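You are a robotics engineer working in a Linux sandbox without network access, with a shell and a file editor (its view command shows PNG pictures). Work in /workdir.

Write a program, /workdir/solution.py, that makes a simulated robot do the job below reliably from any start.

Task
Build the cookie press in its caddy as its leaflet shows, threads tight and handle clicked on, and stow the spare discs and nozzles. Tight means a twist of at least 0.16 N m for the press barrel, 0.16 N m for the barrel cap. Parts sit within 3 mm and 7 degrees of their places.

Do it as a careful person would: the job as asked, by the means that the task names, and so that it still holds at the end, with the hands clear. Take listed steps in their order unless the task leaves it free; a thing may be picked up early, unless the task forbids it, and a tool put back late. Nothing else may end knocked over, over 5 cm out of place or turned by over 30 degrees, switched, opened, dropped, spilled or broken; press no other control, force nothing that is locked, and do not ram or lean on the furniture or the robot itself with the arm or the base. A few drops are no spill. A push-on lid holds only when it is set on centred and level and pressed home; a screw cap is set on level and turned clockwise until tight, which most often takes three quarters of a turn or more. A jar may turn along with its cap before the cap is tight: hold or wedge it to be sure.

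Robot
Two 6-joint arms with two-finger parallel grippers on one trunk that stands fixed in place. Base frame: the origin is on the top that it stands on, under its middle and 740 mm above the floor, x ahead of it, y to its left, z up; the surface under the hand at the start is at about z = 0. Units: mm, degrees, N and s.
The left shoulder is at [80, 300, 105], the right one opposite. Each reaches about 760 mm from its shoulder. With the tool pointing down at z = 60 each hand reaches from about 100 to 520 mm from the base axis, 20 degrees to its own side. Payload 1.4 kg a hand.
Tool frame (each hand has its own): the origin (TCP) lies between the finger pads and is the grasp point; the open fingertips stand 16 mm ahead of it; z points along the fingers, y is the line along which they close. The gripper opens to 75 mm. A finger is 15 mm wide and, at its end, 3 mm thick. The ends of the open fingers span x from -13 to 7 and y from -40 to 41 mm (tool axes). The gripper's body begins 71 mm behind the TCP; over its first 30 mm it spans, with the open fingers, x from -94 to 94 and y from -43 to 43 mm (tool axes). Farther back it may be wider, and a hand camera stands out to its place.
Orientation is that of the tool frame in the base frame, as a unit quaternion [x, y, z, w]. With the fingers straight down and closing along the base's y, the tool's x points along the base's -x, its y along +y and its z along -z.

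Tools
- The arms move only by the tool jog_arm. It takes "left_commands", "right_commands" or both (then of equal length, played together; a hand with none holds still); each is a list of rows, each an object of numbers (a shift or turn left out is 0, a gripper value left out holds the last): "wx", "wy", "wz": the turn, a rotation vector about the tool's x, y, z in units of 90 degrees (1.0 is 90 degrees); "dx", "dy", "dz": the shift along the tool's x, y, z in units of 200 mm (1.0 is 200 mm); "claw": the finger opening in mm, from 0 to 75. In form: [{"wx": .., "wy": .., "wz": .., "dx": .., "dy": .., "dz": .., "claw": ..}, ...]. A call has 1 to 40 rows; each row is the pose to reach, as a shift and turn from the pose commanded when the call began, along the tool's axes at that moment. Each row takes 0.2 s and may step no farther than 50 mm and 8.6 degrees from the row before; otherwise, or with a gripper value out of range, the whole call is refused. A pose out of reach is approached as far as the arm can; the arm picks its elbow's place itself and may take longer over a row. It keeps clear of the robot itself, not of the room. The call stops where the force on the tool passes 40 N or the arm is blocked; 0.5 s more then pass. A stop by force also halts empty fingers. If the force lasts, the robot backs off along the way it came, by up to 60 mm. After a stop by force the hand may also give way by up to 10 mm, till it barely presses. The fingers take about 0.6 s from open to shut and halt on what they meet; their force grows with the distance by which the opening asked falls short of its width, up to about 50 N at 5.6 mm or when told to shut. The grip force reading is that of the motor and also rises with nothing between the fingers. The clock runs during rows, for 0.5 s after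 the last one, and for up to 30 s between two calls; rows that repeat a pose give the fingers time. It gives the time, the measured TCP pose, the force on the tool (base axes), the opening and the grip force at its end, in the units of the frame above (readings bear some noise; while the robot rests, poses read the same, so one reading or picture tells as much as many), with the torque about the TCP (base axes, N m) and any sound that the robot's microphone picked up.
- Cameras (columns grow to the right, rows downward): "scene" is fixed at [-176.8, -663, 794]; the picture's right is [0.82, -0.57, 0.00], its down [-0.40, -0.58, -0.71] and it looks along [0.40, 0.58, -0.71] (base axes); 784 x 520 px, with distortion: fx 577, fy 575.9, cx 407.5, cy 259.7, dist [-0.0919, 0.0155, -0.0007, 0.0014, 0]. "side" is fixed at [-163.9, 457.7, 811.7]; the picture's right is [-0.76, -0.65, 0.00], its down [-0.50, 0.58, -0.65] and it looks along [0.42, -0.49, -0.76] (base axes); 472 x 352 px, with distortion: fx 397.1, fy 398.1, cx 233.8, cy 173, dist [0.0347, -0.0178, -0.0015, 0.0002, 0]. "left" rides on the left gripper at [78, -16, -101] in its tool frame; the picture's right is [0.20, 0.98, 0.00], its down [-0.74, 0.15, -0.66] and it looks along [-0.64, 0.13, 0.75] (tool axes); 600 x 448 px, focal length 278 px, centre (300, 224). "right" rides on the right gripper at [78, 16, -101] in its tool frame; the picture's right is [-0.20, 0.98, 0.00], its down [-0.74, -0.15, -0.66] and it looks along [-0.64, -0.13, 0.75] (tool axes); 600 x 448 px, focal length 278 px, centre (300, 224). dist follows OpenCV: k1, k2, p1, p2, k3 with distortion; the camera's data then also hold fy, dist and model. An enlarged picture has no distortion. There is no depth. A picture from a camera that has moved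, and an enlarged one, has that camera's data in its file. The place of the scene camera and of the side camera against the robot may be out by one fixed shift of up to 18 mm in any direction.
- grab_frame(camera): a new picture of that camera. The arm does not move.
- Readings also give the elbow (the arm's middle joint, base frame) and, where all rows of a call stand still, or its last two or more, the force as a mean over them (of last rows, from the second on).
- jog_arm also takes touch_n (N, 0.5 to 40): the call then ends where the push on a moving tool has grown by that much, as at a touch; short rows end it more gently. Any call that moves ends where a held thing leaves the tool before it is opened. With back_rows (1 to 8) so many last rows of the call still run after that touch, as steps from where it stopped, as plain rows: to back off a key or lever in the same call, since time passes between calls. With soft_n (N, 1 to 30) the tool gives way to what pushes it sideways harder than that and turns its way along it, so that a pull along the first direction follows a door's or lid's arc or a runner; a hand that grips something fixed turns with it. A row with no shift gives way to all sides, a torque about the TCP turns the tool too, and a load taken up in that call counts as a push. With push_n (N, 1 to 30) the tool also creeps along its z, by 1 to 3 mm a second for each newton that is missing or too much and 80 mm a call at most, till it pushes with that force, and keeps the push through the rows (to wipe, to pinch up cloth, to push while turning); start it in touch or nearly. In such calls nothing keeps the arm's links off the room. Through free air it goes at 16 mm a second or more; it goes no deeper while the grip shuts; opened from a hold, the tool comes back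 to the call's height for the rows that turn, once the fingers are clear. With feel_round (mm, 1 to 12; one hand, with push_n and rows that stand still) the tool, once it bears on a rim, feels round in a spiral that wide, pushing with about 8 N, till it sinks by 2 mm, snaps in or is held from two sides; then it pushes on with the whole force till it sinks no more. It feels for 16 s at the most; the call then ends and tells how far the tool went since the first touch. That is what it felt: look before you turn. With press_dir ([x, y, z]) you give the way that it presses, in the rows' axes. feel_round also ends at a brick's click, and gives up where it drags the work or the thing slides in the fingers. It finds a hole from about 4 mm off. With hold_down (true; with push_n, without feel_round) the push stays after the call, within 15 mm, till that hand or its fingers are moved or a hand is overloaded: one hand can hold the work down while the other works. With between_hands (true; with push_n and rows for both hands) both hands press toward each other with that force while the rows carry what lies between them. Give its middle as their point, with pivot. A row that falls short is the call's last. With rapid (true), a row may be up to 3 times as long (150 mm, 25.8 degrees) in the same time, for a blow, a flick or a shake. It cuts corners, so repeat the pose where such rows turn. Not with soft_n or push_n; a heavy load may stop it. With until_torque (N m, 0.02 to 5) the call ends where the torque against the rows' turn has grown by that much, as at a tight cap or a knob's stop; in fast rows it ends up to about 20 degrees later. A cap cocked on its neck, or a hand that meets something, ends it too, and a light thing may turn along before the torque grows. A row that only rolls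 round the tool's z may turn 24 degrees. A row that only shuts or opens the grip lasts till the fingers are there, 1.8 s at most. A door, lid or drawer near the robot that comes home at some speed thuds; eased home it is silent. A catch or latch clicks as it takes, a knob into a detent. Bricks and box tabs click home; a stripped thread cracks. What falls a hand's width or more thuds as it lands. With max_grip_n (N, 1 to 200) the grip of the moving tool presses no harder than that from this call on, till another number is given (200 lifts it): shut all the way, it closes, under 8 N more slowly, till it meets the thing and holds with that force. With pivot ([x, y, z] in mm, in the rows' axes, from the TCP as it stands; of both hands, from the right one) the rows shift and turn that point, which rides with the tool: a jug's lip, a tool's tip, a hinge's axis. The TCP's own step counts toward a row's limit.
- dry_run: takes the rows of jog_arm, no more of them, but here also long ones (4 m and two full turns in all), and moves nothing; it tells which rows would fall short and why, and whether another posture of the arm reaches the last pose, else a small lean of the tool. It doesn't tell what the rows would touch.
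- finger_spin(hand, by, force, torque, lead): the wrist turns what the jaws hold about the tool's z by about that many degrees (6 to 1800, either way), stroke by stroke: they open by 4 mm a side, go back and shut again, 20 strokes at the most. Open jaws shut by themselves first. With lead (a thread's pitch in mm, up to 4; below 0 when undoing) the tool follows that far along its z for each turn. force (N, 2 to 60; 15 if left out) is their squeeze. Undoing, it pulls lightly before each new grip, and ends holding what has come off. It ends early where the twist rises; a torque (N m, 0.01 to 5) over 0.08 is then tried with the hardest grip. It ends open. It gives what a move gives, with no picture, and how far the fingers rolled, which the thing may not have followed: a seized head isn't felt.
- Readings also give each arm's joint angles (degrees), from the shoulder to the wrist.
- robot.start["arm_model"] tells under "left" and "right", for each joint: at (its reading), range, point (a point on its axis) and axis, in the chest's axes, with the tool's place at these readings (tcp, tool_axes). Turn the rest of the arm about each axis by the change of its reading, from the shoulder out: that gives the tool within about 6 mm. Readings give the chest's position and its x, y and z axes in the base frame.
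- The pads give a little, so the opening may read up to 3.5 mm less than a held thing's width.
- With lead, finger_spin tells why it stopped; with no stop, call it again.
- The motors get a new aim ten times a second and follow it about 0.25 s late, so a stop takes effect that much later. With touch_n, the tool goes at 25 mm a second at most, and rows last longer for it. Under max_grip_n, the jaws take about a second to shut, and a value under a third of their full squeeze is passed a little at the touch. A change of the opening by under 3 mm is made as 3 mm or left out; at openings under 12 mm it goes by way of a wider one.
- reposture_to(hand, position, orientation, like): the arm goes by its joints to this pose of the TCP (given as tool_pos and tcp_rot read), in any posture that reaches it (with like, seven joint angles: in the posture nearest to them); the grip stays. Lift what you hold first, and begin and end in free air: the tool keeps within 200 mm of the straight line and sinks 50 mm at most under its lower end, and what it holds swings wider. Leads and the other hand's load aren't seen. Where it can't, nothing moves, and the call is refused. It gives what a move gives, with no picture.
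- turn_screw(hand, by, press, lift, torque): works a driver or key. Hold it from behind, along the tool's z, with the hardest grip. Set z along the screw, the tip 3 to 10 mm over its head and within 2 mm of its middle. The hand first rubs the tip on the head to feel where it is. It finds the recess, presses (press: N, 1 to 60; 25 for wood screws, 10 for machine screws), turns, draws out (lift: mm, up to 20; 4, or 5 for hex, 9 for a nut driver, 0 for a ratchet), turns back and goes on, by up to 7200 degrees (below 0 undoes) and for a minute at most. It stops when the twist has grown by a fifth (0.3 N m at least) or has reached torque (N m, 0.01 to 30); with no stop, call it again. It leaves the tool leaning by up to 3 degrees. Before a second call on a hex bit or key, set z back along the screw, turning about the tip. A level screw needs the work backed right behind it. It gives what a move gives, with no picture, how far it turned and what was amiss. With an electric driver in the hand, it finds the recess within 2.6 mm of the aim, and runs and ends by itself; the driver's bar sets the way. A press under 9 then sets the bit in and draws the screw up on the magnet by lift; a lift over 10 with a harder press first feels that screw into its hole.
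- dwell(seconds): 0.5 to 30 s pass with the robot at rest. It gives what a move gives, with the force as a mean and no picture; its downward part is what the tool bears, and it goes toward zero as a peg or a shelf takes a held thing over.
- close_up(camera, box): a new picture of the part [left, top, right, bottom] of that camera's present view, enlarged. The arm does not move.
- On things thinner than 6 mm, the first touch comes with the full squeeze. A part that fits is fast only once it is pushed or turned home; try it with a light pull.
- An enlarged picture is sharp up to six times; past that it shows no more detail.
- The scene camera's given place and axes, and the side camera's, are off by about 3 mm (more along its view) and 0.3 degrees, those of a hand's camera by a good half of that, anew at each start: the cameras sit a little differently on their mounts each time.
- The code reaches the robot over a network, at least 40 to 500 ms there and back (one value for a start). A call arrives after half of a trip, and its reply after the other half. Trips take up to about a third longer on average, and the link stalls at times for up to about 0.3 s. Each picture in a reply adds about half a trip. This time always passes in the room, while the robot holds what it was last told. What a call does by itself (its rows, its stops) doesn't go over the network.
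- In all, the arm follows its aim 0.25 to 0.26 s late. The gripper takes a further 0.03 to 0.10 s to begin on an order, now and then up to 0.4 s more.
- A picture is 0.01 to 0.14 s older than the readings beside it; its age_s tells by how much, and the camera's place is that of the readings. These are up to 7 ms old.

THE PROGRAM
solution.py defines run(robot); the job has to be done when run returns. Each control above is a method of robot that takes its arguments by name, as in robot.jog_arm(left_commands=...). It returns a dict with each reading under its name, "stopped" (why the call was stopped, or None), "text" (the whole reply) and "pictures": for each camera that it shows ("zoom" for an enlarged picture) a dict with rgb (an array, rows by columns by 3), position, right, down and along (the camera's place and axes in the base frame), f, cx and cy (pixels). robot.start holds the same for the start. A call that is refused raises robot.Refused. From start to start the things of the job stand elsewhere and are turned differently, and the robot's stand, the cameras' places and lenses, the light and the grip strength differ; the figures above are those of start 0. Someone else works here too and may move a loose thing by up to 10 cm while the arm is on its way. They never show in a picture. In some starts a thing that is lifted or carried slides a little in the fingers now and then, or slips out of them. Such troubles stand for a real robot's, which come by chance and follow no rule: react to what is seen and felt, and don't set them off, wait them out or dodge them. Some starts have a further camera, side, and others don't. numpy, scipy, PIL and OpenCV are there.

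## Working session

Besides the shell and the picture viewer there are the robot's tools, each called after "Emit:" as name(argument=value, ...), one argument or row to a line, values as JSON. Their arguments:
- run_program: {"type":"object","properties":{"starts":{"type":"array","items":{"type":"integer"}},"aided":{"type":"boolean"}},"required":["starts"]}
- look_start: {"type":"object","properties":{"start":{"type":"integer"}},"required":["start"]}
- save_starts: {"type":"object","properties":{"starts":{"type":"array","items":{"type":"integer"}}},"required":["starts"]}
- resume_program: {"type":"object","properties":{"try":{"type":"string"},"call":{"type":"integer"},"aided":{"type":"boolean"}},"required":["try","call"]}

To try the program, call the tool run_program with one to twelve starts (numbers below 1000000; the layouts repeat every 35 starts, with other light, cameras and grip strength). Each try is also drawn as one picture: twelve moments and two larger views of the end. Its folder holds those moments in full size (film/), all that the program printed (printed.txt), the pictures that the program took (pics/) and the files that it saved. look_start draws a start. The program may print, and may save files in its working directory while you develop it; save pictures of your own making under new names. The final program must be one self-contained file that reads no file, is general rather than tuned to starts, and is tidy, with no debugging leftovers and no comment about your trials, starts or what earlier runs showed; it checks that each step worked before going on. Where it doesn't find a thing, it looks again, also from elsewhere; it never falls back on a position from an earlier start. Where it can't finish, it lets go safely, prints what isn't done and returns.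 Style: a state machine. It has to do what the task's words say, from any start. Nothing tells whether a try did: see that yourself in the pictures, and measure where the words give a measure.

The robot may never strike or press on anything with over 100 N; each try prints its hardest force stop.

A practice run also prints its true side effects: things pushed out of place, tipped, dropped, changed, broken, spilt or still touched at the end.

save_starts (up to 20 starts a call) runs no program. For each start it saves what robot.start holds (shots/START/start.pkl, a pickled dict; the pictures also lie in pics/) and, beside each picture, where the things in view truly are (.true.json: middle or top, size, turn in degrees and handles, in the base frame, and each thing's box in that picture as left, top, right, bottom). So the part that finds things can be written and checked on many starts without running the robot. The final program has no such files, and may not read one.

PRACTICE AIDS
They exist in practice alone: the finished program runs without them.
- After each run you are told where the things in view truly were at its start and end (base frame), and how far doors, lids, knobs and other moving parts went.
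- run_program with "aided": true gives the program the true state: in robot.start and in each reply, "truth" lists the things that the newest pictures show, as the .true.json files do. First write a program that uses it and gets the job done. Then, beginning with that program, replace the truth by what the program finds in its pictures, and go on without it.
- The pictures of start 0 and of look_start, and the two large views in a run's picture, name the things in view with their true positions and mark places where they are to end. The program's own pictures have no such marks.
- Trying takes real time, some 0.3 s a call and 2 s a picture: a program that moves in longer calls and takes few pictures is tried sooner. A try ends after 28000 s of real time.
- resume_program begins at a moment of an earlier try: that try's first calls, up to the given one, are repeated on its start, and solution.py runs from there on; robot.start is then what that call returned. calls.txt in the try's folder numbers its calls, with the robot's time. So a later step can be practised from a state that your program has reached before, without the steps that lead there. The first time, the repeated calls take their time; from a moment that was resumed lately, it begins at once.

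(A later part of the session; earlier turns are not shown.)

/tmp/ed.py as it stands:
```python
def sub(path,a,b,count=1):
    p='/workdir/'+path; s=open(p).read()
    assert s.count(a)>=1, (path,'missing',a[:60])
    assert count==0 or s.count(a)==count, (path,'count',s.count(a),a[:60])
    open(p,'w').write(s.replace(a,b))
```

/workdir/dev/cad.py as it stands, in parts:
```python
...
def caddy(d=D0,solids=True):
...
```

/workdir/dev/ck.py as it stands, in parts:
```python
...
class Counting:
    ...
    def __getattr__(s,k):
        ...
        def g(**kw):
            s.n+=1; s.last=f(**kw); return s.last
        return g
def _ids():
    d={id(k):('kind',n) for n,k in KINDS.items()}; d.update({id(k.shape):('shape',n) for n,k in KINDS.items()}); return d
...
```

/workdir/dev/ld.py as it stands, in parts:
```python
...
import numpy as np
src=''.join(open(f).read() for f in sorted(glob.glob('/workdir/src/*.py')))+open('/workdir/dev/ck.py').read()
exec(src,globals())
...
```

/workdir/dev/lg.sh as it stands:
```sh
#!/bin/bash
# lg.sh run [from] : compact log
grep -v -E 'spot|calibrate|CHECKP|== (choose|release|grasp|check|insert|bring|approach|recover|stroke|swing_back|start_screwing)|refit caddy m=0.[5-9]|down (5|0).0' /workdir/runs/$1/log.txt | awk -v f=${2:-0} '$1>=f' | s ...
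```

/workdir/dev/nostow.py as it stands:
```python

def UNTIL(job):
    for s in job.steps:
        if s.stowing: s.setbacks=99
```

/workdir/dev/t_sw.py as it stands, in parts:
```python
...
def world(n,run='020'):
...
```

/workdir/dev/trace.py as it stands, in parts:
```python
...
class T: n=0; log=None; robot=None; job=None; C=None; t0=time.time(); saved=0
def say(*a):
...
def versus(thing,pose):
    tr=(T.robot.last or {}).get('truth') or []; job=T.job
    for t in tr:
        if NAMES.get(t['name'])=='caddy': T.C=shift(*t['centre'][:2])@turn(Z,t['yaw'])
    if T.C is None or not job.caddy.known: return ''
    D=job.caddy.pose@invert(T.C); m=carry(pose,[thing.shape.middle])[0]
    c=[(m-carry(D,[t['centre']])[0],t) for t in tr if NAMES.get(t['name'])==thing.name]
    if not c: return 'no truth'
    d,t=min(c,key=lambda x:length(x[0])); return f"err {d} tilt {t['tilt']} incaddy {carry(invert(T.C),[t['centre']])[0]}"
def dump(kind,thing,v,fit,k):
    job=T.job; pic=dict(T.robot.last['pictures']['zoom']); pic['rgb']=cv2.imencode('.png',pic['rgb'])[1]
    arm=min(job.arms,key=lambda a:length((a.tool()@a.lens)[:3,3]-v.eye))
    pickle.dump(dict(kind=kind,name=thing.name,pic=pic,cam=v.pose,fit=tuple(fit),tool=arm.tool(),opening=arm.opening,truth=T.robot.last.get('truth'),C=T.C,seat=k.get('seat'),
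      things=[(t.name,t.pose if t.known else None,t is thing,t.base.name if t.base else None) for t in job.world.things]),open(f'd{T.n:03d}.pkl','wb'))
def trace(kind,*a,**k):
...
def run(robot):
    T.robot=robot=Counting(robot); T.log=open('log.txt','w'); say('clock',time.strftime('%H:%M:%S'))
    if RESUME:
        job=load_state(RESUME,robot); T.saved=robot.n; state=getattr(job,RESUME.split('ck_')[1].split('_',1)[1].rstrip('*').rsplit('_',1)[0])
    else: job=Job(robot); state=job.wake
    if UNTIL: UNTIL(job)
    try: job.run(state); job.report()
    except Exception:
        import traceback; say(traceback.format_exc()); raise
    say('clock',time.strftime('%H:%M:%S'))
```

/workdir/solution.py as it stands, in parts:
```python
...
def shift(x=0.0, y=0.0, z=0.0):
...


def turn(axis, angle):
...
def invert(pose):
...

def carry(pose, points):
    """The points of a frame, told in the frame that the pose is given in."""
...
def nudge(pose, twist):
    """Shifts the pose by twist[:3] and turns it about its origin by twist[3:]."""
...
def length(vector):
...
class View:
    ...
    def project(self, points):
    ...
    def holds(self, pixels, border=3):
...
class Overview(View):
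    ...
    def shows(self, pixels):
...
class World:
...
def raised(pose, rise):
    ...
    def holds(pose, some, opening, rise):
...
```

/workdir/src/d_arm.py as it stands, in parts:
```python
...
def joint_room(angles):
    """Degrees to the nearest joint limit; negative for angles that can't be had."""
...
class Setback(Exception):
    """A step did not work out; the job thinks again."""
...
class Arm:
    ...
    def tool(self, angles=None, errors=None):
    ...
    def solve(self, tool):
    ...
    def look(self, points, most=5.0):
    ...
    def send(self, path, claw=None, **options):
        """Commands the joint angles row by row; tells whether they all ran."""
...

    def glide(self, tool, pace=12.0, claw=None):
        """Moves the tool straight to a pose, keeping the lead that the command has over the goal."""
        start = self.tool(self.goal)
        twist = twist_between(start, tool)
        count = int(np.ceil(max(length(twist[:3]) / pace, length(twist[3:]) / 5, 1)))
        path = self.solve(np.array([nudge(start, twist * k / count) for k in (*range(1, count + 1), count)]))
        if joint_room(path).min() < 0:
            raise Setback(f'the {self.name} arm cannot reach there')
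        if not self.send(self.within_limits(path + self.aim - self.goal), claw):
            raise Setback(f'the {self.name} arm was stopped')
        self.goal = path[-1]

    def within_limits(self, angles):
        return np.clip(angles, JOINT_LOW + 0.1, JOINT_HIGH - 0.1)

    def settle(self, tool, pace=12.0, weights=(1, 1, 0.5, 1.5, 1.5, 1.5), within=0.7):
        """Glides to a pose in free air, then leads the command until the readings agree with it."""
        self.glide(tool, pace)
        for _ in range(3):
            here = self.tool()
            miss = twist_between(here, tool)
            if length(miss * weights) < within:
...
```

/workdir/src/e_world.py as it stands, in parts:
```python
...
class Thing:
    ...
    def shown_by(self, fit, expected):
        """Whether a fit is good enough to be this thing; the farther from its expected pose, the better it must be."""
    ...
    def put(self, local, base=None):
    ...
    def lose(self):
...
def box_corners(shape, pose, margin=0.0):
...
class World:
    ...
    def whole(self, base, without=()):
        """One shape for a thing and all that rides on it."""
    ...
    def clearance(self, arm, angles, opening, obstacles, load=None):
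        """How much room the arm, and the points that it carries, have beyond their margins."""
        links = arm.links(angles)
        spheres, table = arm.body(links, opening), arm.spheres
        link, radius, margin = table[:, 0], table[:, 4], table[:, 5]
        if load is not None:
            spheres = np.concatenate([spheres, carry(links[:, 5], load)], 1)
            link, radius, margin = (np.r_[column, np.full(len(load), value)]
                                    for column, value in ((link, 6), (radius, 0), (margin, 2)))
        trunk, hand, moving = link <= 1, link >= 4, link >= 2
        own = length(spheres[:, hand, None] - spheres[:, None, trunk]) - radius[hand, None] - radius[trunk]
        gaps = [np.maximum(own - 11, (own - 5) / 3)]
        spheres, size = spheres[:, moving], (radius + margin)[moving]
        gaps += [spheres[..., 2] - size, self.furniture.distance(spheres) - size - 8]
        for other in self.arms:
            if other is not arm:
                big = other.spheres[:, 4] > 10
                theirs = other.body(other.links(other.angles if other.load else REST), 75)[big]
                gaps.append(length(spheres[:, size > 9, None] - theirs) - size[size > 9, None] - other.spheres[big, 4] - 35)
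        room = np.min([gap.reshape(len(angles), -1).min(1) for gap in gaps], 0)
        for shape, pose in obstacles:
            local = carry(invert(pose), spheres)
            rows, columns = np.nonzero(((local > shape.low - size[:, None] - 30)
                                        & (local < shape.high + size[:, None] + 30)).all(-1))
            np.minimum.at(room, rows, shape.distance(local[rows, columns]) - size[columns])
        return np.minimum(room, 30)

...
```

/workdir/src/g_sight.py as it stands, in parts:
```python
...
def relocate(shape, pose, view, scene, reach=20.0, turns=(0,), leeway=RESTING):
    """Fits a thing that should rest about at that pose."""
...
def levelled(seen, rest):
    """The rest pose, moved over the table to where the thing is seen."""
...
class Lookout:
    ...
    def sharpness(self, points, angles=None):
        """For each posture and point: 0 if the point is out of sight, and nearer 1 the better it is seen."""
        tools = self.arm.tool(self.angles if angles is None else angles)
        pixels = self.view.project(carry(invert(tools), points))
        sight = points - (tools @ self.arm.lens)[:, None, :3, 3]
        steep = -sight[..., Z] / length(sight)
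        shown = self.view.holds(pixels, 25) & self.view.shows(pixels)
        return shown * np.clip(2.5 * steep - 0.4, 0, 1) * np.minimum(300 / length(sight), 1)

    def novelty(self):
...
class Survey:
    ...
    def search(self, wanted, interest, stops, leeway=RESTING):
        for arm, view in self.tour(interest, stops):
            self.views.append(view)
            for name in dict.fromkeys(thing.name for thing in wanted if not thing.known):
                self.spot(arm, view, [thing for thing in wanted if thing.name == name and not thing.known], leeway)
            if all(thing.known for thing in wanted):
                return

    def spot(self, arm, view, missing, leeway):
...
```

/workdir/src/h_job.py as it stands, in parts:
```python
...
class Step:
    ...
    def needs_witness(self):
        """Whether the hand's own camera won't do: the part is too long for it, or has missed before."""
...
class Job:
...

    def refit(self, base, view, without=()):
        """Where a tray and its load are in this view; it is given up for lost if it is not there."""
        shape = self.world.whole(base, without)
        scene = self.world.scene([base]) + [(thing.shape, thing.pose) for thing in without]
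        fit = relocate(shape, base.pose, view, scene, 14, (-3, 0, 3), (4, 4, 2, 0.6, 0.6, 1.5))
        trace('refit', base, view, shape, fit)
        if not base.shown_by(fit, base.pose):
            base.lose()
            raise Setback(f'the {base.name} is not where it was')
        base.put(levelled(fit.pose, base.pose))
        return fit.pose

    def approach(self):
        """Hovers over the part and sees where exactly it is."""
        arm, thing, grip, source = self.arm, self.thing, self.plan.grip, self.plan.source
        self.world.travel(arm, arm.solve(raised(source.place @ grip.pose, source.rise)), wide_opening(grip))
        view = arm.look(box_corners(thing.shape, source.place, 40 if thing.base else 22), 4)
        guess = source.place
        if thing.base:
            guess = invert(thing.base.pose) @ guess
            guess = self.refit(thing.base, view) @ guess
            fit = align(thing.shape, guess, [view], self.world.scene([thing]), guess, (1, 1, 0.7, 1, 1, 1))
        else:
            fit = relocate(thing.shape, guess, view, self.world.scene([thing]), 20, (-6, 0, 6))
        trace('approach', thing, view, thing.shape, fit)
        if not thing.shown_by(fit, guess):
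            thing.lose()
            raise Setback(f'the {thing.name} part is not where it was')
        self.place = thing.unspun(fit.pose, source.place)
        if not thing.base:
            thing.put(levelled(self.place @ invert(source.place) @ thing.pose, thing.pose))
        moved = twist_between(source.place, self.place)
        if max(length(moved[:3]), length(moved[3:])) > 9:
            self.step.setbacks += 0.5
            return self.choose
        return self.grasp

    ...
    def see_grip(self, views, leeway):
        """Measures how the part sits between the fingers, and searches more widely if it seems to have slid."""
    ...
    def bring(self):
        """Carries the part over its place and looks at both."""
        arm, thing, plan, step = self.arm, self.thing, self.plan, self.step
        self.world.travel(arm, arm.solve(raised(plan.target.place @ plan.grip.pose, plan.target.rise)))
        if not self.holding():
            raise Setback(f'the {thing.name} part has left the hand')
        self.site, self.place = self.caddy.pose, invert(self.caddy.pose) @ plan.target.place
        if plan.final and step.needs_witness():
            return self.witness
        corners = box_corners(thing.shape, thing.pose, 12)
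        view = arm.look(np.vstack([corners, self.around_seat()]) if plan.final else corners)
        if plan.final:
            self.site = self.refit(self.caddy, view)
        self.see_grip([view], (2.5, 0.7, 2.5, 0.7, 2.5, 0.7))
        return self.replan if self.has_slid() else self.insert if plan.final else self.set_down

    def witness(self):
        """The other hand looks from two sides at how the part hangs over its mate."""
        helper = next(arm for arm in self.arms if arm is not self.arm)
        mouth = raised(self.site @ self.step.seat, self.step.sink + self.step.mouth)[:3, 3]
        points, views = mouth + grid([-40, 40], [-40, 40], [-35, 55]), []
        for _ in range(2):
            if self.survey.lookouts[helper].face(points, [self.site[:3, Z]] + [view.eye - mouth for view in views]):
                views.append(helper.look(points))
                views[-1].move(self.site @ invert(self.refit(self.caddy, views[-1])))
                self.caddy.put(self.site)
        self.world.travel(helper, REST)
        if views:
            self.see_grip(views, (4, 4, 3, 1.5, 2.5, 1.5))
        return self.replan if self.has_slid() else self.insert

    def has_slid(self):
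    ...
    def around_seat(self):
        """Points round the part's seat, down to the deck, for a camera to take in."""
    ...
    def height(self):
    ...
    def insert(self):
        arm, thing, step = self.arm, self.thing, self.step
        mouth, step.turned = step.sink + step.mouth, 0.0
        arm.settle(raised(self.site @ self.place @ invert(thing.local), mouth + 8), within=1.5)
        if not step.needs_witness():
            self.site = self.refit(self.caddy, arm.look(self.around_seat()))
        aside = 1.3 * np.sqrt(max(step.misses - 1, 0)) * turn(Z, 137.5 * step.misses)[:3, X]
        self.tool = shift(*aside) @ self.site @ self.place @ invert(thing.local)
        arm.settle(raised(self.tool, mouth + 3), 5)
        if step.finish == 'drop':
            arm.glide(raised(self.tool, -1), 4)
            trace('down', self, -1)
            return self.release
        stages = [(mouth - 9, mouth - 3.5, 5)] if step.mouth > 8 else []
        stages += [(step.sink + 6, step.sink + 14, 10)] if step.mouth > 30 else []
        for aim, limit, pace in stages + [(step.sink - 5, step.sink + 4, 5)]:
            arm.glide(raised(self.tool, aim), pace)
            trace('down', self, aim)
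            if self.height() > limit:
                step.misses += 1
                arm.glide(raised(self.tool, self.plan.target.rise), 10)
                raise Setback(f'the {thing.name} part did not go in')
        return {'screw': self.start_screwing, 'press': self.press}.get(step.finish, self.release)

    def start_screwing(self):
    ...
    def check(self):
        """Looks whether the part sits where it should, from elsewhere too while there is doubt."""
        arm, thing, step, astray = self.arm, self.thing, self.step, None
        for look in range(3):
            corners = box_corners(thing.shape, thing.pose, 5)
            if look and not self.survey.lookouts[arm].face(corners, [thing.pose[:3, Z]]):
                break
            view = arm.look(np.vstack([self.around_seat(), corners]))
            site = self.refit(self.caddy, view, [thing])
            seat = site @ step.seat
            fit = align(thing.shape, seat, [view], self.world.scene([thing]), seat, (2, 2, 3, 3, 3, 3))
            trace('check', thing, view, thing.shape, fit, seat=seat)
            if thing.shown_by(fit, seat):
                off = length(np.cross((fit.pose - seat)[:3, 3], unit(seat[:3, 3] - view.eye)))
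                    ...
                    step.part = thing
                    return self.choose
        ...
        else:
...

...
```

```bash
cd /workdir; cat > /tmp/e1.py <<'EOF'
exec(open('/tmp/ed.py').read())
# memory
sub('src/g_sight.py','''        tools = self.arm.tool(self.angles if angles is None else angles)
        pixels = self.view.project(carry(invert(tools), points))
        sight = points - (tools @ self.arm.lens)[:, None, :3, 3]
        steep = -sight[..., Z] / length(sight)
        shown = self.view.holds(pixels, 25) & self.view.shows(pixels)
        return shown * np.clip(2.5 * steep - 0.4, 0, 1) * np.minimum(300 / length(sight), 1)
''','''        angles = self.angles if angles is None else angles
        if len(angles) > 200:
            return np.vstack([self.sharpness(points, some) for some in np.array_split(angles, len(angles) // 150)])
        tools = self.arm.tool(angles)
        pixels = self.view.project(carry(invert(tools), points))
        sight = points - (tools @ self.arm.lens)[:, None, :3, 3]
        steep = -sight[..., Z] / length(sight)
        shown = self.view.holds(pixels, 25) & self.view.shows(pixels)
        return (shown * np.clip(2.5 * steep - 0.4, 0, 1) * np.minimum(300 / length(sight), 1)).astype(np.float32)
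''')
sub('src/g_sight.py','''            if all(thing.known for thing in wanted):
                return
''','''            view.slopes.clear()
            if all(thing.known for thing in wanted):
                return
''')
sub('src/e_world.py','gaps = [np.maximum(own - 11, (own - 5) / 3)]','gaps = [np.maximum(own - 11, (own + 6) / 5)]')
# job
sub('src/h_job.py','''    def refit(self, base, view, without=()):
        """Where a tray and its load are in this view; it is given up for lost if it is not there."""
        shape = self.world.whole(base, without)
        scene = self.world.scene([base]) + [(thing.shape, thing.pose) for thing in without]
        fit = relocate(shape, base.pose, view, scene, 14, (-3, 0, 3), (4, 4, 2, 0.6, 0.6, 1.5))
        trace('refit', base, view, shape, fit)
        if not base.shown_by(fit, base.pose):
            base.lose()
            raise Setback(f'the {base.name} is not where it was')
        base.put(levelled(fit.pose, base.pose))
        return fit.pose
''','''    def refit(self, base, arm, view, without=()):
        """Where a tray and its load are in the arm's view, or in a wider one; else the tray is given up for lost."""
        shape = self.world.whole(base, without)
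        scene = self.world.scene([base]) + [(thing.shape, thing.pose) for thing in without]
        for wider in (False, True):
            view = arm.look(box_corners(shape, base.pose, 10)) if wider else view
            fit = relocate(shape, base.pose, view, scene, 14, (-3, 0, 3), (4, 4, 2, 0.6, 0.6, 1.5))
            trace('refit', base, view, shape, fit)
            if base.shown_by(fit, base.pose):
                base.put(levelled(fit.pose, base.pose))
                return fit.pose
        base.lose()
        raise Setback(f'the {base.name} is not where it was')
''')
sub('src/h_job.py','self.refit(thing.base, view) @ guess','self.refit(thing.base, arm, view) @ guess')
sub('src/h_job.py','''        self.site, self.place = self.caddy.pose, invert(self.caddy.pose) @ plan.target.place
        if plan.final and step.needs_witness():
            return self.witness
        corners = box_corners(thing.shape, thing.pose, 12)
        view = arm.look(np.vstack([corners, self.around_seat()]) if plan.final else corners)
        if plan.final:
            self.site = self.refit(self.caddy, view)
        self.see_grip([view], (2.5, 0.7, 2.5, 0.7, 2.5, 0.7))
        return self.replan if self.has_slid() else self.insert if plan.final else self.set_down
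''','''        corners = box_corners(thing.shape, thing.pose, 12)
        if plan.final:
            self.site, self.place = self.caddy.pose, invert(self.caddy.pose) @ plan.target.place
            if step.needs_witness():
                return self.witness
            view = arm.look(np.vstack([corners, self.around_seat()]))
            self.site = self.refit(self.caddy, arm, view)
        else:
            view = arm.look(corners)
        self.see_grip([view], (2.5, 0.7, 2.5, 0.7, 2.5, 0.7))
        return self.replan if self.has_slid() else self.insert if plan.final else self.set_down
''')
sub('src/h_job.py','self.refit(self.caddy, views[-1])','self.refit(self.caddy, helper, views[-1])')
sub('src/h_job.py','self.refit(self.caddy, arm.look(self.around_seat()))','self.refit(self.caddy, arm, arm.look(self.around_seat()))')
sub('src/h_job.py','self.refit(self.caddy, view, [thing])','self.refit(self.caddy, arm, view, [thing])')
sub('src/h_job.py','''        if step.finish == 'drop':
            arm.glide(raised(self.tool, -1), 4)
            trace('down', self, -1)
            return self.release
        stages = [(mouth - 9, mouth - 3.5, 5)] if step.mouth > 8 else []
        stages += [(step.sink + 6, step.sink + 14, 10)] if step.mouth > 30 else []
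        for aim, limit, pace in stages + [(step.sink - 5, step.sink + 4, 5)]:
            arm.glide(raised(self.tool, aim), pace)
            trace('down', self, aim)
            if self.height() > limit:
                step.misses += 1
                arm.glide(raised(self.tool, self.plan.target.rise), 10)
                raise Setback(f'the {thing.name} part did not go in')
        return {'screw': self.start_screwing, 'press': self.press}.get(step.finish, self.release)
''','''        for aim in [*np.arange(mouth - 10, step.sink, -13), step.sink - 5]:
            limit = max(aim + 6, step.sink + 4)
            arm.glide(raised(self.tool, aim), 5 if aim > mouth - 12 else 8)
            trace('down', self, aim)
            if self.height() > limit or step.finish == 'drop':
                arm.stir(raised(self.tool, max(aim - 3, self.height() - 10)))
                trace('down', self, 'stirred')
            if self.height() > limit:
                step.misses += 1
                arm.glide(raised(self.tool, self.plan.target.rise), 10)
                raise Setback(f'the {thing.name} part did not go in')
        return {'screw': self.start_screwing, 'press': self.press}.get(step.finish, self.release)
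''')
sub('src/d_arm.py','''        count = int(np.ceil(max(length(twist[:3]) / pace, length(twist[3:]) / 5, 1)))
        path = self.solve(np.array([nudge(start, twist * k / count) for k in (*range(1, count + 1), count)]))
        if joint_room(path).min() < 0:
            raise Setback(f'the {self.name} arm cannot reach there')
        if not self.send(self.within_limits(path + self.aim - self.goal), claw):
            raise Setback(f'the {self.name} arm was stopped')
        self.goal = path[-1]
''','''        count = int(np.ceil(max(length(twist[:3]) / pace, length(twist[3:]) / 5, 1)))
        self.pass_through([nudge(start, twist * k / count) for k in range(1, count + 1)])

    def stir(self, tool, radius=3.5):
        """Circles out from a pose and back in, so that a part that has caught on a rim slips in."""
        share = np.linspace(0, 1, 25)
        offsets = radius * np.sin(np.pi * share)[:, None] * turn(Z, 1080 * share)[:, :3, X]
        self.pass_through(shift(*offsets.T) @ tool)

    def pass_through(self, tools):
        path = self.solve(np.array([*tools, tools[-1]]))
        if joint_room(path).min() < 0:
            raise Setback(f'the {self.name} arm cannot reach there')
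        if not self.send(self.within_limits(path + self.aim - self.goal)):
            raise Setback(f'the {self.name} arm was stopped')
        self.goal = path[-1]
''')
sub('src/d_arm.py','def glide(self, tool, pace=12.0, claw=None):','def glide(self, tool, pace=12.0):')
sub('dev/trace.py',"pic=dict(T.robot.last['pictures']['zoom'])","pic=dict(T.robot.zoom)")
sub('dev/trace.py',"truth=T.robot.last.get('truth')","truth=T.robot.truth")
sub('dev/trace.py',"tr=(T.robot.last or {}).get('truth') or []","tr=getattr(T.robot,'truth',None) or []")
sub('dev/ck.py',"s.n+=1; s.last=f(**kw); return s.last","""s.n+=1; s.last=f(**kw)
            if 'zoom' in (s.last.get('pictures') or {}): s.zoom=s.last['pictures']['zoom']; s.truth=s.last.get('truth')
            return s.last""")
sub('dev/trace.py',"""    say('clock',time.strftime('%H:%M:%S'))
""","""    import resource; say('clock',time.strftime('%H:%M:%S'),'rss',resource.getrusage(resource.RUSAGE_SELF).ru_maxrss//1000)
""")
EOF
python /tmp/e1.py && grep -n "glide(.*claw" src/*.py; dev/mk.sh ck.py trace.py nostow.py; python -c "import ast;ast.parse(open('solution.py').read())"; tail -5 dev/trace.py
```

```text
    if UNTIL: UNTIL(job)
    try: job.run(state); job.report()
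    except Exception:
        import traceback; say(traceback.format_exc()); raise
    import resource; say('clock',time.strftime('%H:%M:%S'),'rss',resource.getrusage(resource.RUSAGE_SELF).ru_maxrss//1000)
```

Emit:
run_program(
  starts=[1,25,28,32],
  aided=true,
)

```text
start 1: the program ran to its end; ended at 1267 s after 415 calls; force stops 0; side effects: none; picture: runs/025_start1/film.png
truly, at the start (base frame, mm): cookie press caddy middle [283.0, -197.0, 14.0], turned -89.0 degrees; six-sided foot ring middle [348.0, -412.0, 14.0], turned -57.0 degrees; red pattern disc middle [325.0, 65.0, 18.0], turned -100.0 degrees; green pattern disc middle [413.0, 18.0, 26.0], turned -100.0 degrees; blue pattern disc middle [379.0, 85.0, 26.0], turned -100.0 degrees; yellow pattern disc middle [369.0, 25.0, 26.0], turned -100.0 degrees; purple pattern disc middle [424.0, 77.0, 26.0], turned -100.0 degrees; plunger middle [332.0, -618.0, 80.0], turned -138.0 degrees; icing nozzle middle [111.0, -139.0, 20.0], turned 158.0 degrees; icing nozzle middle [385.0, 193.0, 20.0], turned 92.0 degrees; icing nozzle middle [220.0, 58.0, 20.0], turned 77.0 degrees; icing nozzle middle [183.0, -290.0, 20.0], turned 129.0 degrees; press barrel middle [417.0, -209.0, 25.0], turned 6.0 degrees; barrel cap middle [143.0, -381.0, 9.0], turned -32.0 degrees; plunger handle middle [207.0, -591.0, 14.0], turned -153.0 degrees; square post middle [370.0, 370.0, 93.0], turned -90.0 degrees
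truly, at the end (base frame, mm): cookie press caddy middle [283.0, -197.0, 14.0], turned -89.0 degrees; six-sided foot ring middle [186.0, -286.0, 28.0], turned 34.0 degrees; red pattern disc middle [178.0, -276.0, 27.0], turned 35.0 degrees; green pattern disc middle [413.0, 18.0, 26.0], turned -100.0 degrees; blue pattern disc middle [379.0, 85.0, 26.0], turned -100.0 degrees; yellow pattern disc middle [369.0, 25.0, 26.0], turned -100.0 degrees; purple pattern disc middle [424.0, 77.0, 26.0], turned -100.0 degrees; plunger middle [280.0, -197.0, 94.0], turned -58.0 degrees; icing nozzle middle [111.0, -139.0, 20.0], turned 158.0 degrees; icing nozzle middle [385.0, 193.0, 20.0], turned 92.0 degrees; icing nozzle middle [220.0, 58.0, 20.0], turned 77.0 degrees; icing nozzle middle [108.0, -336.0, 9.0], turned 8.0 degrees; press barrel middle [146.0, -233.0, 25.0], turned 41.0 degrees; barrel cap middle [143.0, -382.0, 9.0], turned -32.0 degrees; plunger handle middle [207.0, -591.0, 14.0], turned -153.0 degrees; square post middle [370.0, 370.0, 93.0], turned -90.0 degrees
Setback: the caddy is not where it was
Setback: the caddy is not where it was
Not done: green, blue, yellow, purple, nozzle, nozzle, nozzle, nozzle, plunger, cap, handle

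start 25: the program ran to its end; ended at 665 s after 265 calls; force stops 0; side effects: none; picture: runs/025_start25/film.png
truly, at the start (base frame, mm): cookie press caddy middle [228.0, 85.0, 14.0], turned 13.0 degrees; six-sided foot ring middle [177.0, -229.0, 14.0], turned 171.0 degrees; red pattern disc middle [323.0, 308.0, 18.0], turned -84.0 degrees; green pattern disc middle [420.0, 286.0, 26.0], turned -84.0 degrees; blue pattern disc middle [370.0, 341.0, 26.0], turned -84.0 degrees; yellow pattern disc middle [376.0, 282.0, 26.0], turned -84.0 degrees; purple pattern disc middle [415.0, 346.0, 26.0], turned -84.0 degrees; plunger middle [364.0, -407.0, 80.0], turned -26.0 degrees; icing nozzle middle [558.0, 261.0, 20.0], turned -167.0 degrees; icing nozzle middle [226.0, 481.0, 20.0], turned -87.0 degrees; icing nozzle middle [194.0, 275.0, 20.0], turned 117.0 degrees; icing nozzle middle [225.0, 228.0, 20.0], turned -77.0 degrees; press barrel middle [459.0, -281.0, 25.0], turned 139.0 degrees; barrel cap middle [295.0, -138.0, 9.0], turned -131.0 degrees; plunger handle middle [282.0, -330.0, 14.0], turned 98.0 degrees; disc drainer middle [368.0, 313.0, 10.0], turned -84.0 degrees
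truly, at the end (base frame, mm): cookie press caddy middle [228.0, 85.0, 14.0], turned 13.0 degrees; six-sided foot ring middle [229.0, 85.0, 28.0], turned -167.0 degrees; red pattern disc middle [229.0, 86.0, 41.0], turned -136.0 degrees; green pattern disc middle [420.0, 286.0, 26.0], turned -84.0 degrees; blue pattern disc middle [370.0, 341.0, 26.0], turned -84.0 degrees; yellow pattern disc middle [376.0, 282.0, 26.0], turned -84.0 degrees; purple pattern disc middle [415.0, 346.0, 26.0], turned -84.0 degrees; plunger middle [364.0, -407.0, 80.0], turned -26.0 degrees; icing nozzle middle [226.0, 481.0, 20.0], turned -87.0 degrees; icing nozzle middle [194.0, 275.0, 20.0], turned 117.0 degrees; icing nozzle middle [225.0, 228.0, 20.0], turned -77.0 degrees; press barrel middle [459.0, -281.0, 25.0], turned 139.0 degrees; barrel cap middle [295.0, -138.0, 9.0], turned -131.0 degrees; plunger handle middle [282.0, -330.0, 14.0], turned 98.0 degrees; disc drainer middle [368.0, 313.0, 10.0], turned -84.0 degrees; drilled rail middle [350.0, 540.0, 12.0], turned 0.0 degrees
Setback: the red part is not in its place
Not done: green, blue, yellow, purple, nozzle, nozzle, nozzle, nozzle, red, barrel, plunger, cap, handle

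start 28: the program ran to its end; ended at 1192 s after 449 calls; force stops 0; side effects: none; picture: runs/025_start28/film.png
truly, at the start (base frame, mm): cookie press caddy middle [309.0, -103.0, 14.0], turned -94.0 degrees; six-sided foot ring middle [444.0, -101.0, 14.0], turned 84.0 degrees; red pattern disc middle [329.0, 141.0, 18.0], turned -94.0 degrees; green pattern disc middle [422.0, 104.0, 26.0], turned -94.0 degrees; blue pattern disc middle [380.0, 167.0, 26.0], turned -94.0 degrees; yellow pattern disc middle [377.0, 107.0, 26.0], turned -94.0 degrees; purple pattern disc middle [425.0, 164.0, 26.0], turned -94.0 degrees; plunger middle [136.0, -353.0, 80.0], turned -140.0 degrees; icing nozzle middle [400.0, 272.0, 20.0], turned 156.0 degrees; icing nozzle middle [191.0, 139.0, 20.0], turned 112.0 degrees; icing nozzle middle [181.0, -56.0, 20.0], turned 15.0 degrees; icing nozzle middle [257.0, 169.0, 20.0], turned -34.0 degrees; press barrel middle [350.0, -359.0, 25.0], turned 131.0 degrees; barrel cap middle [239.0, -337.0, 9.0], turned -108.0 degrees; plunger handle middle [476.0, -381.0, 14.0], turned 0.0 degrees; drilled rail middle [350.0, 390.0, 12.0], turned 0.0 degrees
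truly, at the end (base frame, mm): cookie press caddy middle [252.0, -97.0, 14.0], turned -104.0 degrees; six-sided foot ring middle [130.0, -122.0, 28.0], turned 61.0 degrees; red pattern disc middle [118.0, -116.0, 27.0], turned 63.0 degrees; green pattern disc middle [422.0, 104.0, 26.0], turned -94.0 degrees; blue pattern disc middle [380.0, 167.0, 26.0], turned -93.0 degrees; yellow pattern disc middle [377.0, 107.0, 26.0], turned -94.0 degrees; purple pattern disc middle [425.0, 164.0, 26.0], turned -94.0 degrees; plunger middle [249.0, -99.0, 94.0], turned -66.0 degrees; icing nozzle middle [400.0, 272.0, 20.0], turned 156.0 degrees; icing nozzle middle [191.0, 139.0, 20.0], turned 112.0 degrees; icing nozzle middle [181.0, -56.0, 20.0], turned 15.0 degrees; icing nozzle middle [257.0, 169.0, 20.0], turned -34.0 degrees; press barrel middle [70.0, -91.0, 24.0], turned -121.0 degrees; barrel cap middle [239.0, -337.0, 9.0], turned -108.0 degrees; plunger handle middle [476.0, -381.0, 14.0], turned 0.0 degrees; square post middle [370.0, 470.0, 93.0], turned -90.0 degrees
Setback: the caddy is not where it was
Setback: the caddy is not where it was
Setback: the caddy is not where it was
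Setback: the caddy is not where it was
Not done: green, blue, yellow, purple, nozzle, nozzle, nozzle, nozzle, plunger, cap, handle

start 32: the program ran to its end; ended at 1192 s after 429 calls; force stops 0; side effects: none; picture: runs/025_start32/film.png
truly, at the start (base frame, mm): cookie press caddy middle [278.0, -164.0, 14.0], turned -95.0 degrees; six-sided foot ring middle [327.0, 80.0, 14.0], turned -35.0 degrees; red pattern disc middle [343.0, 206.0, 18.0], turned -90.0 degrees; green pattern disc middle [438.0, 175.0, 26.0], turned -89.0 degrees; blue pattern disc middle [393.0, 234.0, 26.0], turned -89.0 degrees; yellow pattern disc middle [393.0, 174.0, 26.0], turned -89.0 degrees; purple pattern disc middle [438.0, 235.0, 26.0], turned -89.0 degrees; plunger middle [514.0, -374.0, 80.0], turned -160.0 degrees; icing nozzle middle [136.0, 154.0, 20.0], turned 7.0 degrees; icing nozzle middle [232.0, 338.0, 20.0], turned -9.0 degrees; icing nozzle middle [543.0, 263.0, 20.0], turned -12.0 degrees; icing nozzle middle [313.0, 393.0, 20.0], turned -141.0 degrees; press barrel middle [506.0, -275.0, 25.0], turned -169.0 degrees; barrel cap middle [182.0, -431.0, 9.0], turned -177.0 degrees; plunger handle middle [91.0, -41.0, 14.0], turned -111.0 degrees; disc drainer middle [388.0, 206.0, 10.0], turned -90.0 degrees
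truly, at the end (base frame, mm): cookie press caddy middle [278.0, -164.0, 14.0], turned -95.0 degrees; six-sided foot ring middle [364.0, -196.0, 28.0], turned -109.0 degrees; red pattern disc middle [377.0, -200.0, 27.0], turned -97.0 degrees; green pattern disc middle [438.0, 175.0, 26.0], turned -89.0 degrees; blue pattern disc middle [393.0, 234.0, 26.0], turned -89.0 degrees; yellow pattern disc middle [393.0, 174.0, 26.0], turned -89.0 degrees; purple pattern disc middle [438.0, 235.0, 26.0], turned -89.0 degrees; plunger middle [279.0, -167.0, 94.0], turned -108.0 degrees; icing nozzle middle [136.0, 154.0, 20.0], turned 7.0 degrees; icing nozzle middle [232.0, 338.0, 20.0], turned -9.0 degrees; icing nozzle middle [543.0, 263.0, 20.0], turned -12.0 degrees; icing nozzle middle [313.0, 393.0, 20.0], turned -141.0 degrees; press barrel middle [428.0, -216.0, 24.0], turned 72.0 degrees; barrel cap middle [182.0, -431.0, 9.0], turned -177.0 degrees; plunger handle middle [91.0, -41.0, 14.0], turned -111.0 degrees; disc drainer middle [388.0, 206.0, 10.0], turned -90.0 degrees
Setback: the caddy is not where it was
Setback: the caddy is not where it was
Setback: the caddy is not where it was
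Not done: green, blue, yellow, purple, nozzle, nozzle, nozzle, nozzle, plunger, cap, handle
```

```bash
cd /workdir; for s in 1 32; do echo "--- $s"; awk '/== start_screwing/{f=1} f' runs/025_start$s/log.txt | grep -v -E 'spot|CHECKP|== (stroke|swing_back)' | sed 's/  */ /g; s/\[ /[/g' | cut -c1-150 | head -48; done; tail -1 runs/025_start1/log.txt
```

```text
--- 1
188 == start_screwing barrel t=454.3 real=592
190 stroke [0. -100. 1.] z 3.5 Tz 0.07 
196 stroke [100. -99. 101.] z 1.8 Tz 0.07 
202 stroke [100. -99. 300.] z 0.9 Tz 0.11 
208 stroke [100. -99. 499.] z -0.9 Tz 0.1 
213 stroke [100. 68. 698.] z -0.6 Tz 0.07 d pose is now the measured one 
219 stroke [100. 98. 729.] z -1.2 Tz 0.06 d pose is now the measured one 
224 == check barrel t=577.1 real=816
225 [50] refit caddy m=0.65 moved [1.1 -1.3 -1.3 0.4 -0.3 -0.1] 
225 [51] check barrel m=0.72 off [0.5 0.4 -3. -0. -0.1 -0. ] err [-0.1 -0.2 -3.8] tilt 0 incaddy [-0. 0. 95.]
225 == choose barrel t=None real=818
225 == approach plunger t=None real=818
225 plan plunger right lean 40 final 34 from [325. -618.3 0. ]
227 [52] approach plunger m=0.85 moved [0.2 2.4 -1. ] err [-2.5 -1.1 -1. ] tilt 0 incaddy [421.8 41.6 80. ]
227 == grasp plunger t=None real=824
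232 grasp 8.6 [0.3 -0.3 0.8 -0. -0.3 -0.2]
233 == bring plunger t=594.4 real=835
234 == witness plunger t=600.6 real=843
236 [53] refit caddy m=0.73 moved [-1.3 -0.7 0.8 -0.2 -0. 0.2] 
238 [54] refit caddy m=0.76 moved [-2. 0.6 -0.2 0.1 -0. 0.3] 
239 [55] in hand plunger m=0.81 moved [3.2 0.1 -0.3 -0.5 0.5 0. ] err [0.1 0.5 1.3] tilt 1 incaddy [2.1 4. 254. ]
239 == insert plunger t=619.9 real=871
246 down 105.0 [0.1 0.3 105.2 -0.2 0.1 -0.2] [-0.5 -0.2 0.2] 
247 down 92.0 [0.1 0.4 91.6 -0.2 0.2 -0.2] [0.3 0.8 0.5] 
248 down 79.0 [-0. 0.8 77.9 -0.3 0.2 -0.1] [-0.1 0.4 -0.3] 
249 down 66.0 [0.9 1.1 64.9 -0.1 0.1 -0. ] [-0.3 -0.4 0.4] 
250 down 53.0 [-0.1 0.5 52.8 -0.1 -0. -0. ] [0.5 -0.1 1.3] 
251 down 40.0 [0.4 0.1 40.1 -0.1 -0.1 -0.3] [1.3 1.1 1.7] 
252 down 27.0 [0.3 0.4 27. -0.3 0.2 -0.1] [-0.1 0.3 -0.2] 
253 down 14.0 [-0.2 -0.4 14.6 -0.1 -0. -0.2] [1.8 2.3 2.3] 
254 down 1.0 [0.1 0.3 1.4 -0.2 -0. -0.2] [1.4 1. 0.9] 
255 down -5.0 [-1. -0. 1.1 0.2 -0.9 -0.1] [-0.6 -0.9 4.2] 
255 == release plunger t=642.6 real=907
258 == check plunger t=648.8 real=915
259 [56] refit caddy m=0.00 moved [0. 0. 0. 0. 0. -3.] 
260 [57] refit caddy m=0.00 moved [0. 0. 0. 0. 0. -3.] 
260 !! Setback: the caddy is not where it was
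260 == recover plunger t=None real=917
260 == choose plunger t=None real=917
260 == seek plunger t=None real=917
263 == choose plunger t=None real=940
263 == approach plunger t=None real=941
263 plan plunger right lean 40 final 38 from [276.5 -192.2 43. ]
265 [59] refit caddy m=0.73 moved [1.4 -1.5 1. 0.2 -0.3 0. ] 
265 [60] approach plunger m=0.77 moved [-0.3 0. 1. ] err [-1.6 -0.3 1. ] tilt 0 incaddy [0. 1. 123.]
265 == grasp plunger t=None real=950
273 grasp 8.6 [-0.2 -0.2 -1. -0.1 0.3 -0. ]
274 == bring plunger t=689.4 real=961
--- 32
205 == start_screwing barrel t=431.9 real=598
207 stroke [0. -99. 1.] z 3.7 Tz 0.1 
213 stroke [100. -99. 100.] z 2.0 Tz 0.03 
219 stroke [100. -99. 300.] z 1.4 Tz 0.05 
225 stroke [100. -99. 498.] z 0.1 Tz 0.06 
230 stroke [100. 73. 697.] z -0.3 Tz -0.19 d pose is now the measured one 
236 stroke [100. 89. 725.] z -0.8 Tz 0.06 d pose is now the measured one 
241 == check barrel t=545.1 real=808
242 [57] refit caddy m=0.69 moved [1.1 -0.2 -1.6 0.2 -0.3 -0.1] 
242 [58] check barrel m=0.72 off [0.7 0.4 -3.1 -0.2 -0.2 -0. ] err [0.1 0.2 -4.3] tilt 0 incaddy [0. 0. 95.]
242 == choose barrel t=None real=810
242 == approach plunger t=None real=810
242 plan plunger right lean 40 final 30 from [495.4 -387.6 0. ]
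244 [59] approach plunger m=0.86 moved [2.3 -2.2 0.9] err [-0. -0.6 0.9] tilt 0 incaddy [188.6 253.4 80. ]
244 == grasp plunger t=None real=814
252 grasp 8.7 [-0.4 -0. -0. 0. 0.3 -0.1]
253 == bring plunger t=561.1 real=826
254 == witness plunger t=566.0 real=834
256 [60] refit caddy m=0.79 moved [-2.8 1.2 0.2 0. 0.1 -0.3] 
258 [61] refit caddy m=0.67 moved [0.1 0.6 0.9 -0. 0.1 0. ] 
259 [62] in hand plunger m=0.84 moved [-0.5 -3.2 0.4 -0.2 0.3 -0. ] err [-0.1 0.3 1.7] tilt 1 incaddy [2.9 1.3 254. ]
259 == insert plunger t=583.9 real=861
263 down 105.0 [-0.3 -0.9 104.7 0.3 -0.1 0. ] [1.8 -0.7 3.2] 
264 down 92.0 [0.4 -1.2 91.6 0.1 -0.1 -0. ] [0.8 0.4 0.7] 
265 down 79.0 [0.1 -1.1 78.5 0.1 -0. -0.1] [0.3 0.9 0.5] 
266 down 66.0 [1. -1. 64.7 0.1 0. -0.1] [0.8 0.4 0.3] 
267 down 53.0 [0.5 -0.7 51.7 0.1 -0. -0. ] [0.2 0.1 0.1] 
268 down 40.0 [0.5 -0.5 39.5 0.1 -0. -0. ] [1.2 0.6 0.6] 
269 down 27.0 [1.1 -1.3 27.2 0.1 0.1 -0.2] [0.5 -0.1 1.1] 
270 down 14.0 [0.9 -1.4 13.6 0.2 -0.1 -0.2] [0.6 0.8 0.6] 
271 down 1.0 [0.8 -1.9 0.7 0.2 -0.1 -0.2] [0.2 -0.9 0.3] 
272 down -5.0 [-1.1 -2.8 0.5 0.7 -0.8 -0.2] [-2.2 -1.2 3.5] 
272 == release plunger t=599.4 real=886
275 == check plunger t=604.8 real=892
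276 [63] refit caddy m=0.00 moved [0. 0. 0. 0. 0. -3.] 
277 [64] refit caddy m=0.00 moved [0. 0. 0. 0. 0. -3.] 
277 !! Setback: the caddy is not where it was
277 == recover plunger t=None real=895
277 == choose plunger t=None real=895
277 == seek plunger t=None real=895
281 == choose plunger t=None real=919
281 == approach plunger t=None real=920
281 plan plunger right lean 40 final 36 from [265.1 -173.2 43. ]
284 [66] refit caddy m=0.75 moved [0.3 3.5 0.9 0.3 0.2 0.3] 
284 [67] approach plunger m=0.79 moved [0.2 -0.3 1. ] err [-0.5 -0.7 1. ] tilt 0 incaddy [-0.1 1. 123. ]
284 == grasp plunger t=None real=929
293 grasp 8.7 [0.3 0.1 0.6 0.1 -0.3 0. ]
294 == bring plunger t=642.3 real=944
415 clock 23:42:27 rss 428
```

View /workdir/runs/025_start32/film.png

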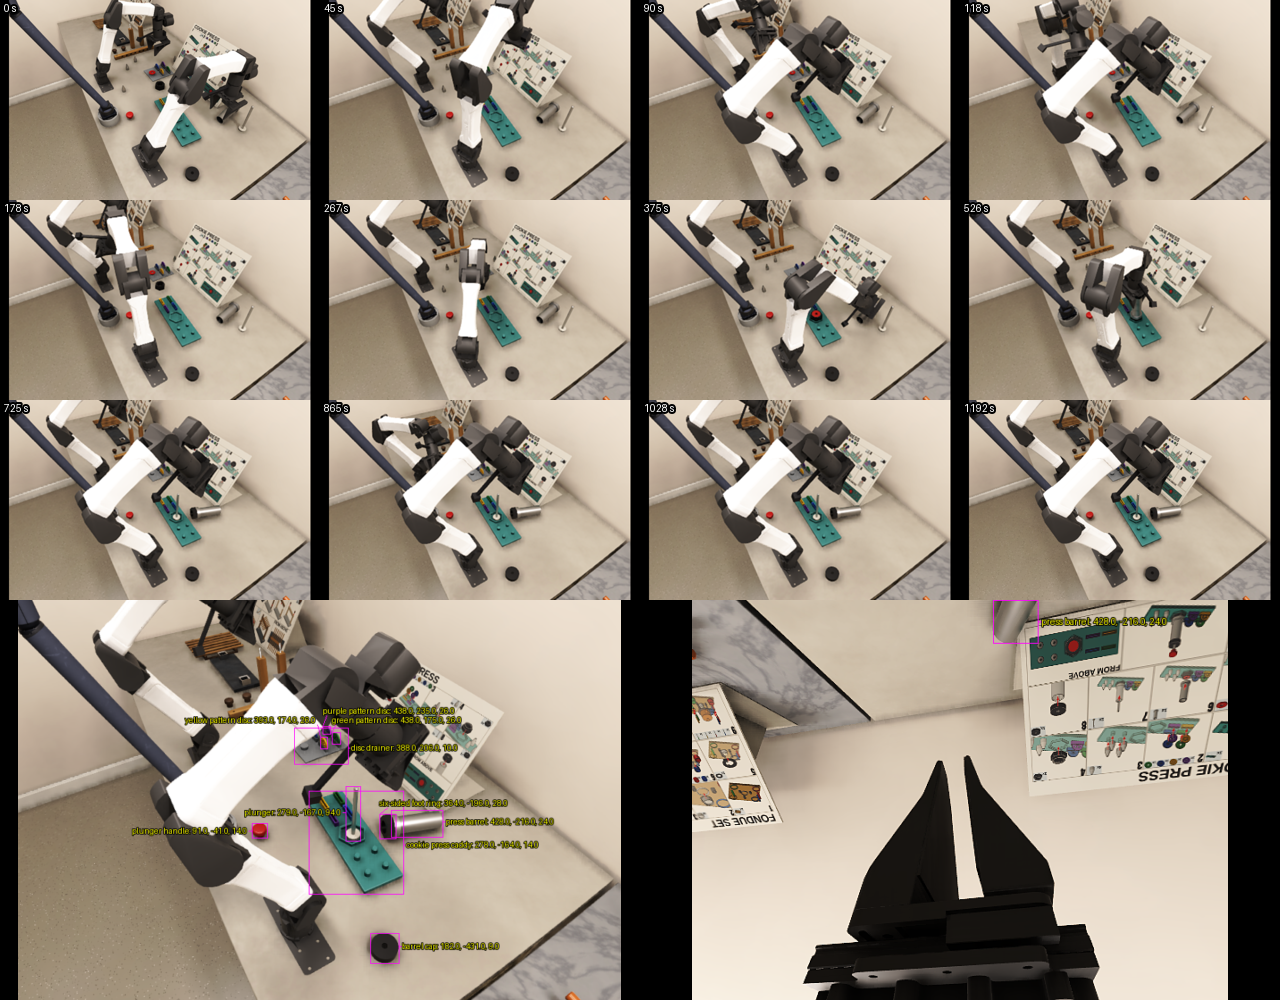

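```bash
cd /workdir; dev/lg.sh 025_start25 100 170 | tail -50; for s in 1 28 32; do grep -E 'check red|stirred' runs/025_start$s/log.txt | cut -c1-170; done
```

```text
102 plan ring right lean 0 final 17 from [177. -226.3 0. ]
105 [40] approach ring m=0.61 moved [-0.6 1.2 0.1] err [-1.5 1. 0.1] tilt 0 incaddy [-120.3 -294.5 14. ]
113 grasp 50.9 [-0.1 -0.4 -0.5 0.1 -0.3 -0.3]
116 [42] in hand ring m=0.51 moved [-0.1 0. 0.7 -0.2 -0.4 -0.1] err [0.4 -0.4 0.8] tilt 0 incaddy [1.7 -1.4 62. ]
116 [43] slid ring m=0.51 moved [-0.1 0. 0.7 -0.2 -0.4 -0.1] err [0.4 -0.4 0.8] tilt 0 incaddy [1.7 -1.4 62. ]
121 down -5.0 [0.1 0.3 0.5 0. 0.1 0.2] [1.6 -0.2 3.4] 
125 [46] check ring m=0.66 off [-0.3 0.3 0.7 0.2 0.5 -0.4] err [-1.1 0.2 1.8] tilt 0 incaddy [1. -0.2 28. ]
125 plan red left lean 0 final 37 from [298.8 315. 18. ]
128 [47] refit drainer m=0.57 moved [-5.7 3.6 -5.4 -1.3 -0.2 -0.7] 
128 [48] approach red m=0.65 moved [0.2 0.7 -5.8] err [-9.5 3.3 -5.8] tilt 0 incaddy [142.7 195.9 18. ]
128 plan red left lean 0 final 37 from [293.1 319.1 18. ]
130 [49] refit drainer m=0.56 moved [0.3 0.5 -4.7 -1.5 -0.4 0.1] 
130 [50] approach red m=0.65 moved [-0.2 0.6 -5.1] err [-9.5 3.6 -5.1] tilt 0 incaddy [142.7 195.9 18. ]
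138 grasp 38.4 [-0.2 -0.1 -1. -0.1 0. 0.2]
141 [52] in hand red m=0.73 moved [-0.2 0.6 0.2 0.1 -0.2 0. ] err [-0.1 0.4 -4.8] tilt 2 incaddy [2.5 -2.6 69. ]
146 down -5.0 [0.5 0.5 3.5 -0.2 -0.2 -0.1] [0.5 -1.2 7. ] 
147 down stirred [0.3 0.5 3.4 -0.7 -0.4 0.3] [-0.2 0. 7. ] 
151 [55] check red m=0.00 off [0. 0. 0. 0. 0. 0.] err [-0.9 -0.5 -2.9] tilt 0 incaddy [1.2 0.7 41. ]
153 [57] check red m=0.00 off [0. 0. 0. 0. 0. 0.] err [-1. -0.8 -2.3] tilt 0 incaddy [1.2 0.7 41. ]
155 [59] check red m=0.00 off [0. 0. 0. 0. 0. 0.] err [-0.4 -1.1 -1.4] tilt 0 incaddy [1.2 0.7 41. ]
155 !! Setback: the red part is not in its place
157 == seek red t=322.1 real=442
184 == seek red t=None real=542
210 == seek red t=None real=640
238 == seek red t=None real=743
263 == park red t=None real=839
265 !! Not done: green, blue, yellow, purple, nozzle, nozzle, nozzle, nozzle, red, barrel, plunger, cap, handle
265 clock 23:26:43 rss 460
121    down stirred [ 0.4  1.   3.9  0.4 -0.5  0.2] [ 0.5 -0.4  7. ] 
124 == check red t=327.4 real=404
125    [39] check red m=0.00 off [0. 0. 0. 0. 0. 0.] err [-0.3 -0.4 -1.6] tilt 0 incaddy [-0.  0. 41.]
127    [41] check red m=0.79 off [-0.  -0.1 -0.2  0.8 -0.4  0. ] err [-0.2 -0.4 -1. ] tilt 0 incaddy [-0.  0. 41.]
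133    down stirred [-0.3 -0.6  3.8 -0.9 -0.6 -0.3] [-0.2 -0.6  3.6] 
136 == check red t=297.2 real=425
137    [50] check red m=0.00 off [0. 0. 0. 0. 0. 0.] err [-0.1 -0.1 -1. ] tilt 0 incaddy [ 0.  0. 41.]
139    [52] check red m=0.61 off [ 0.2  0.2 -0.5 -0.5 -0.  -0. ] err [ 0.1  0.  -1. ] tilt 0 incaddy [ 0.  0. 41.]
148    down stirred [ 2.  -3.8  2.8 -1.7 -0.1 -0.1] [-0.9  0.2  2.2] 
151 == check red t=328.1 real=451
152    [45] check red m=0.00 off [0. 0. 0. 0. 0. 0.] err [ 0.2 -0.1 -1.7] tilt 0 incaddy [ 0.  0. 41.]
154    [47] check red m=0.00 off [0. 0. 0. 0. 0. 0.] err [ 0.4  0.  -1.1] tilt 0 incaddy [ 0.  0. 41.]
156    [49] check red m=0.44 off [-1.6  1.3  1.7 -0.4 -2.2  0. ] err [-1.4  1.4  1.5] tilt 0 incaddy [ 0.  0. 41.]
```

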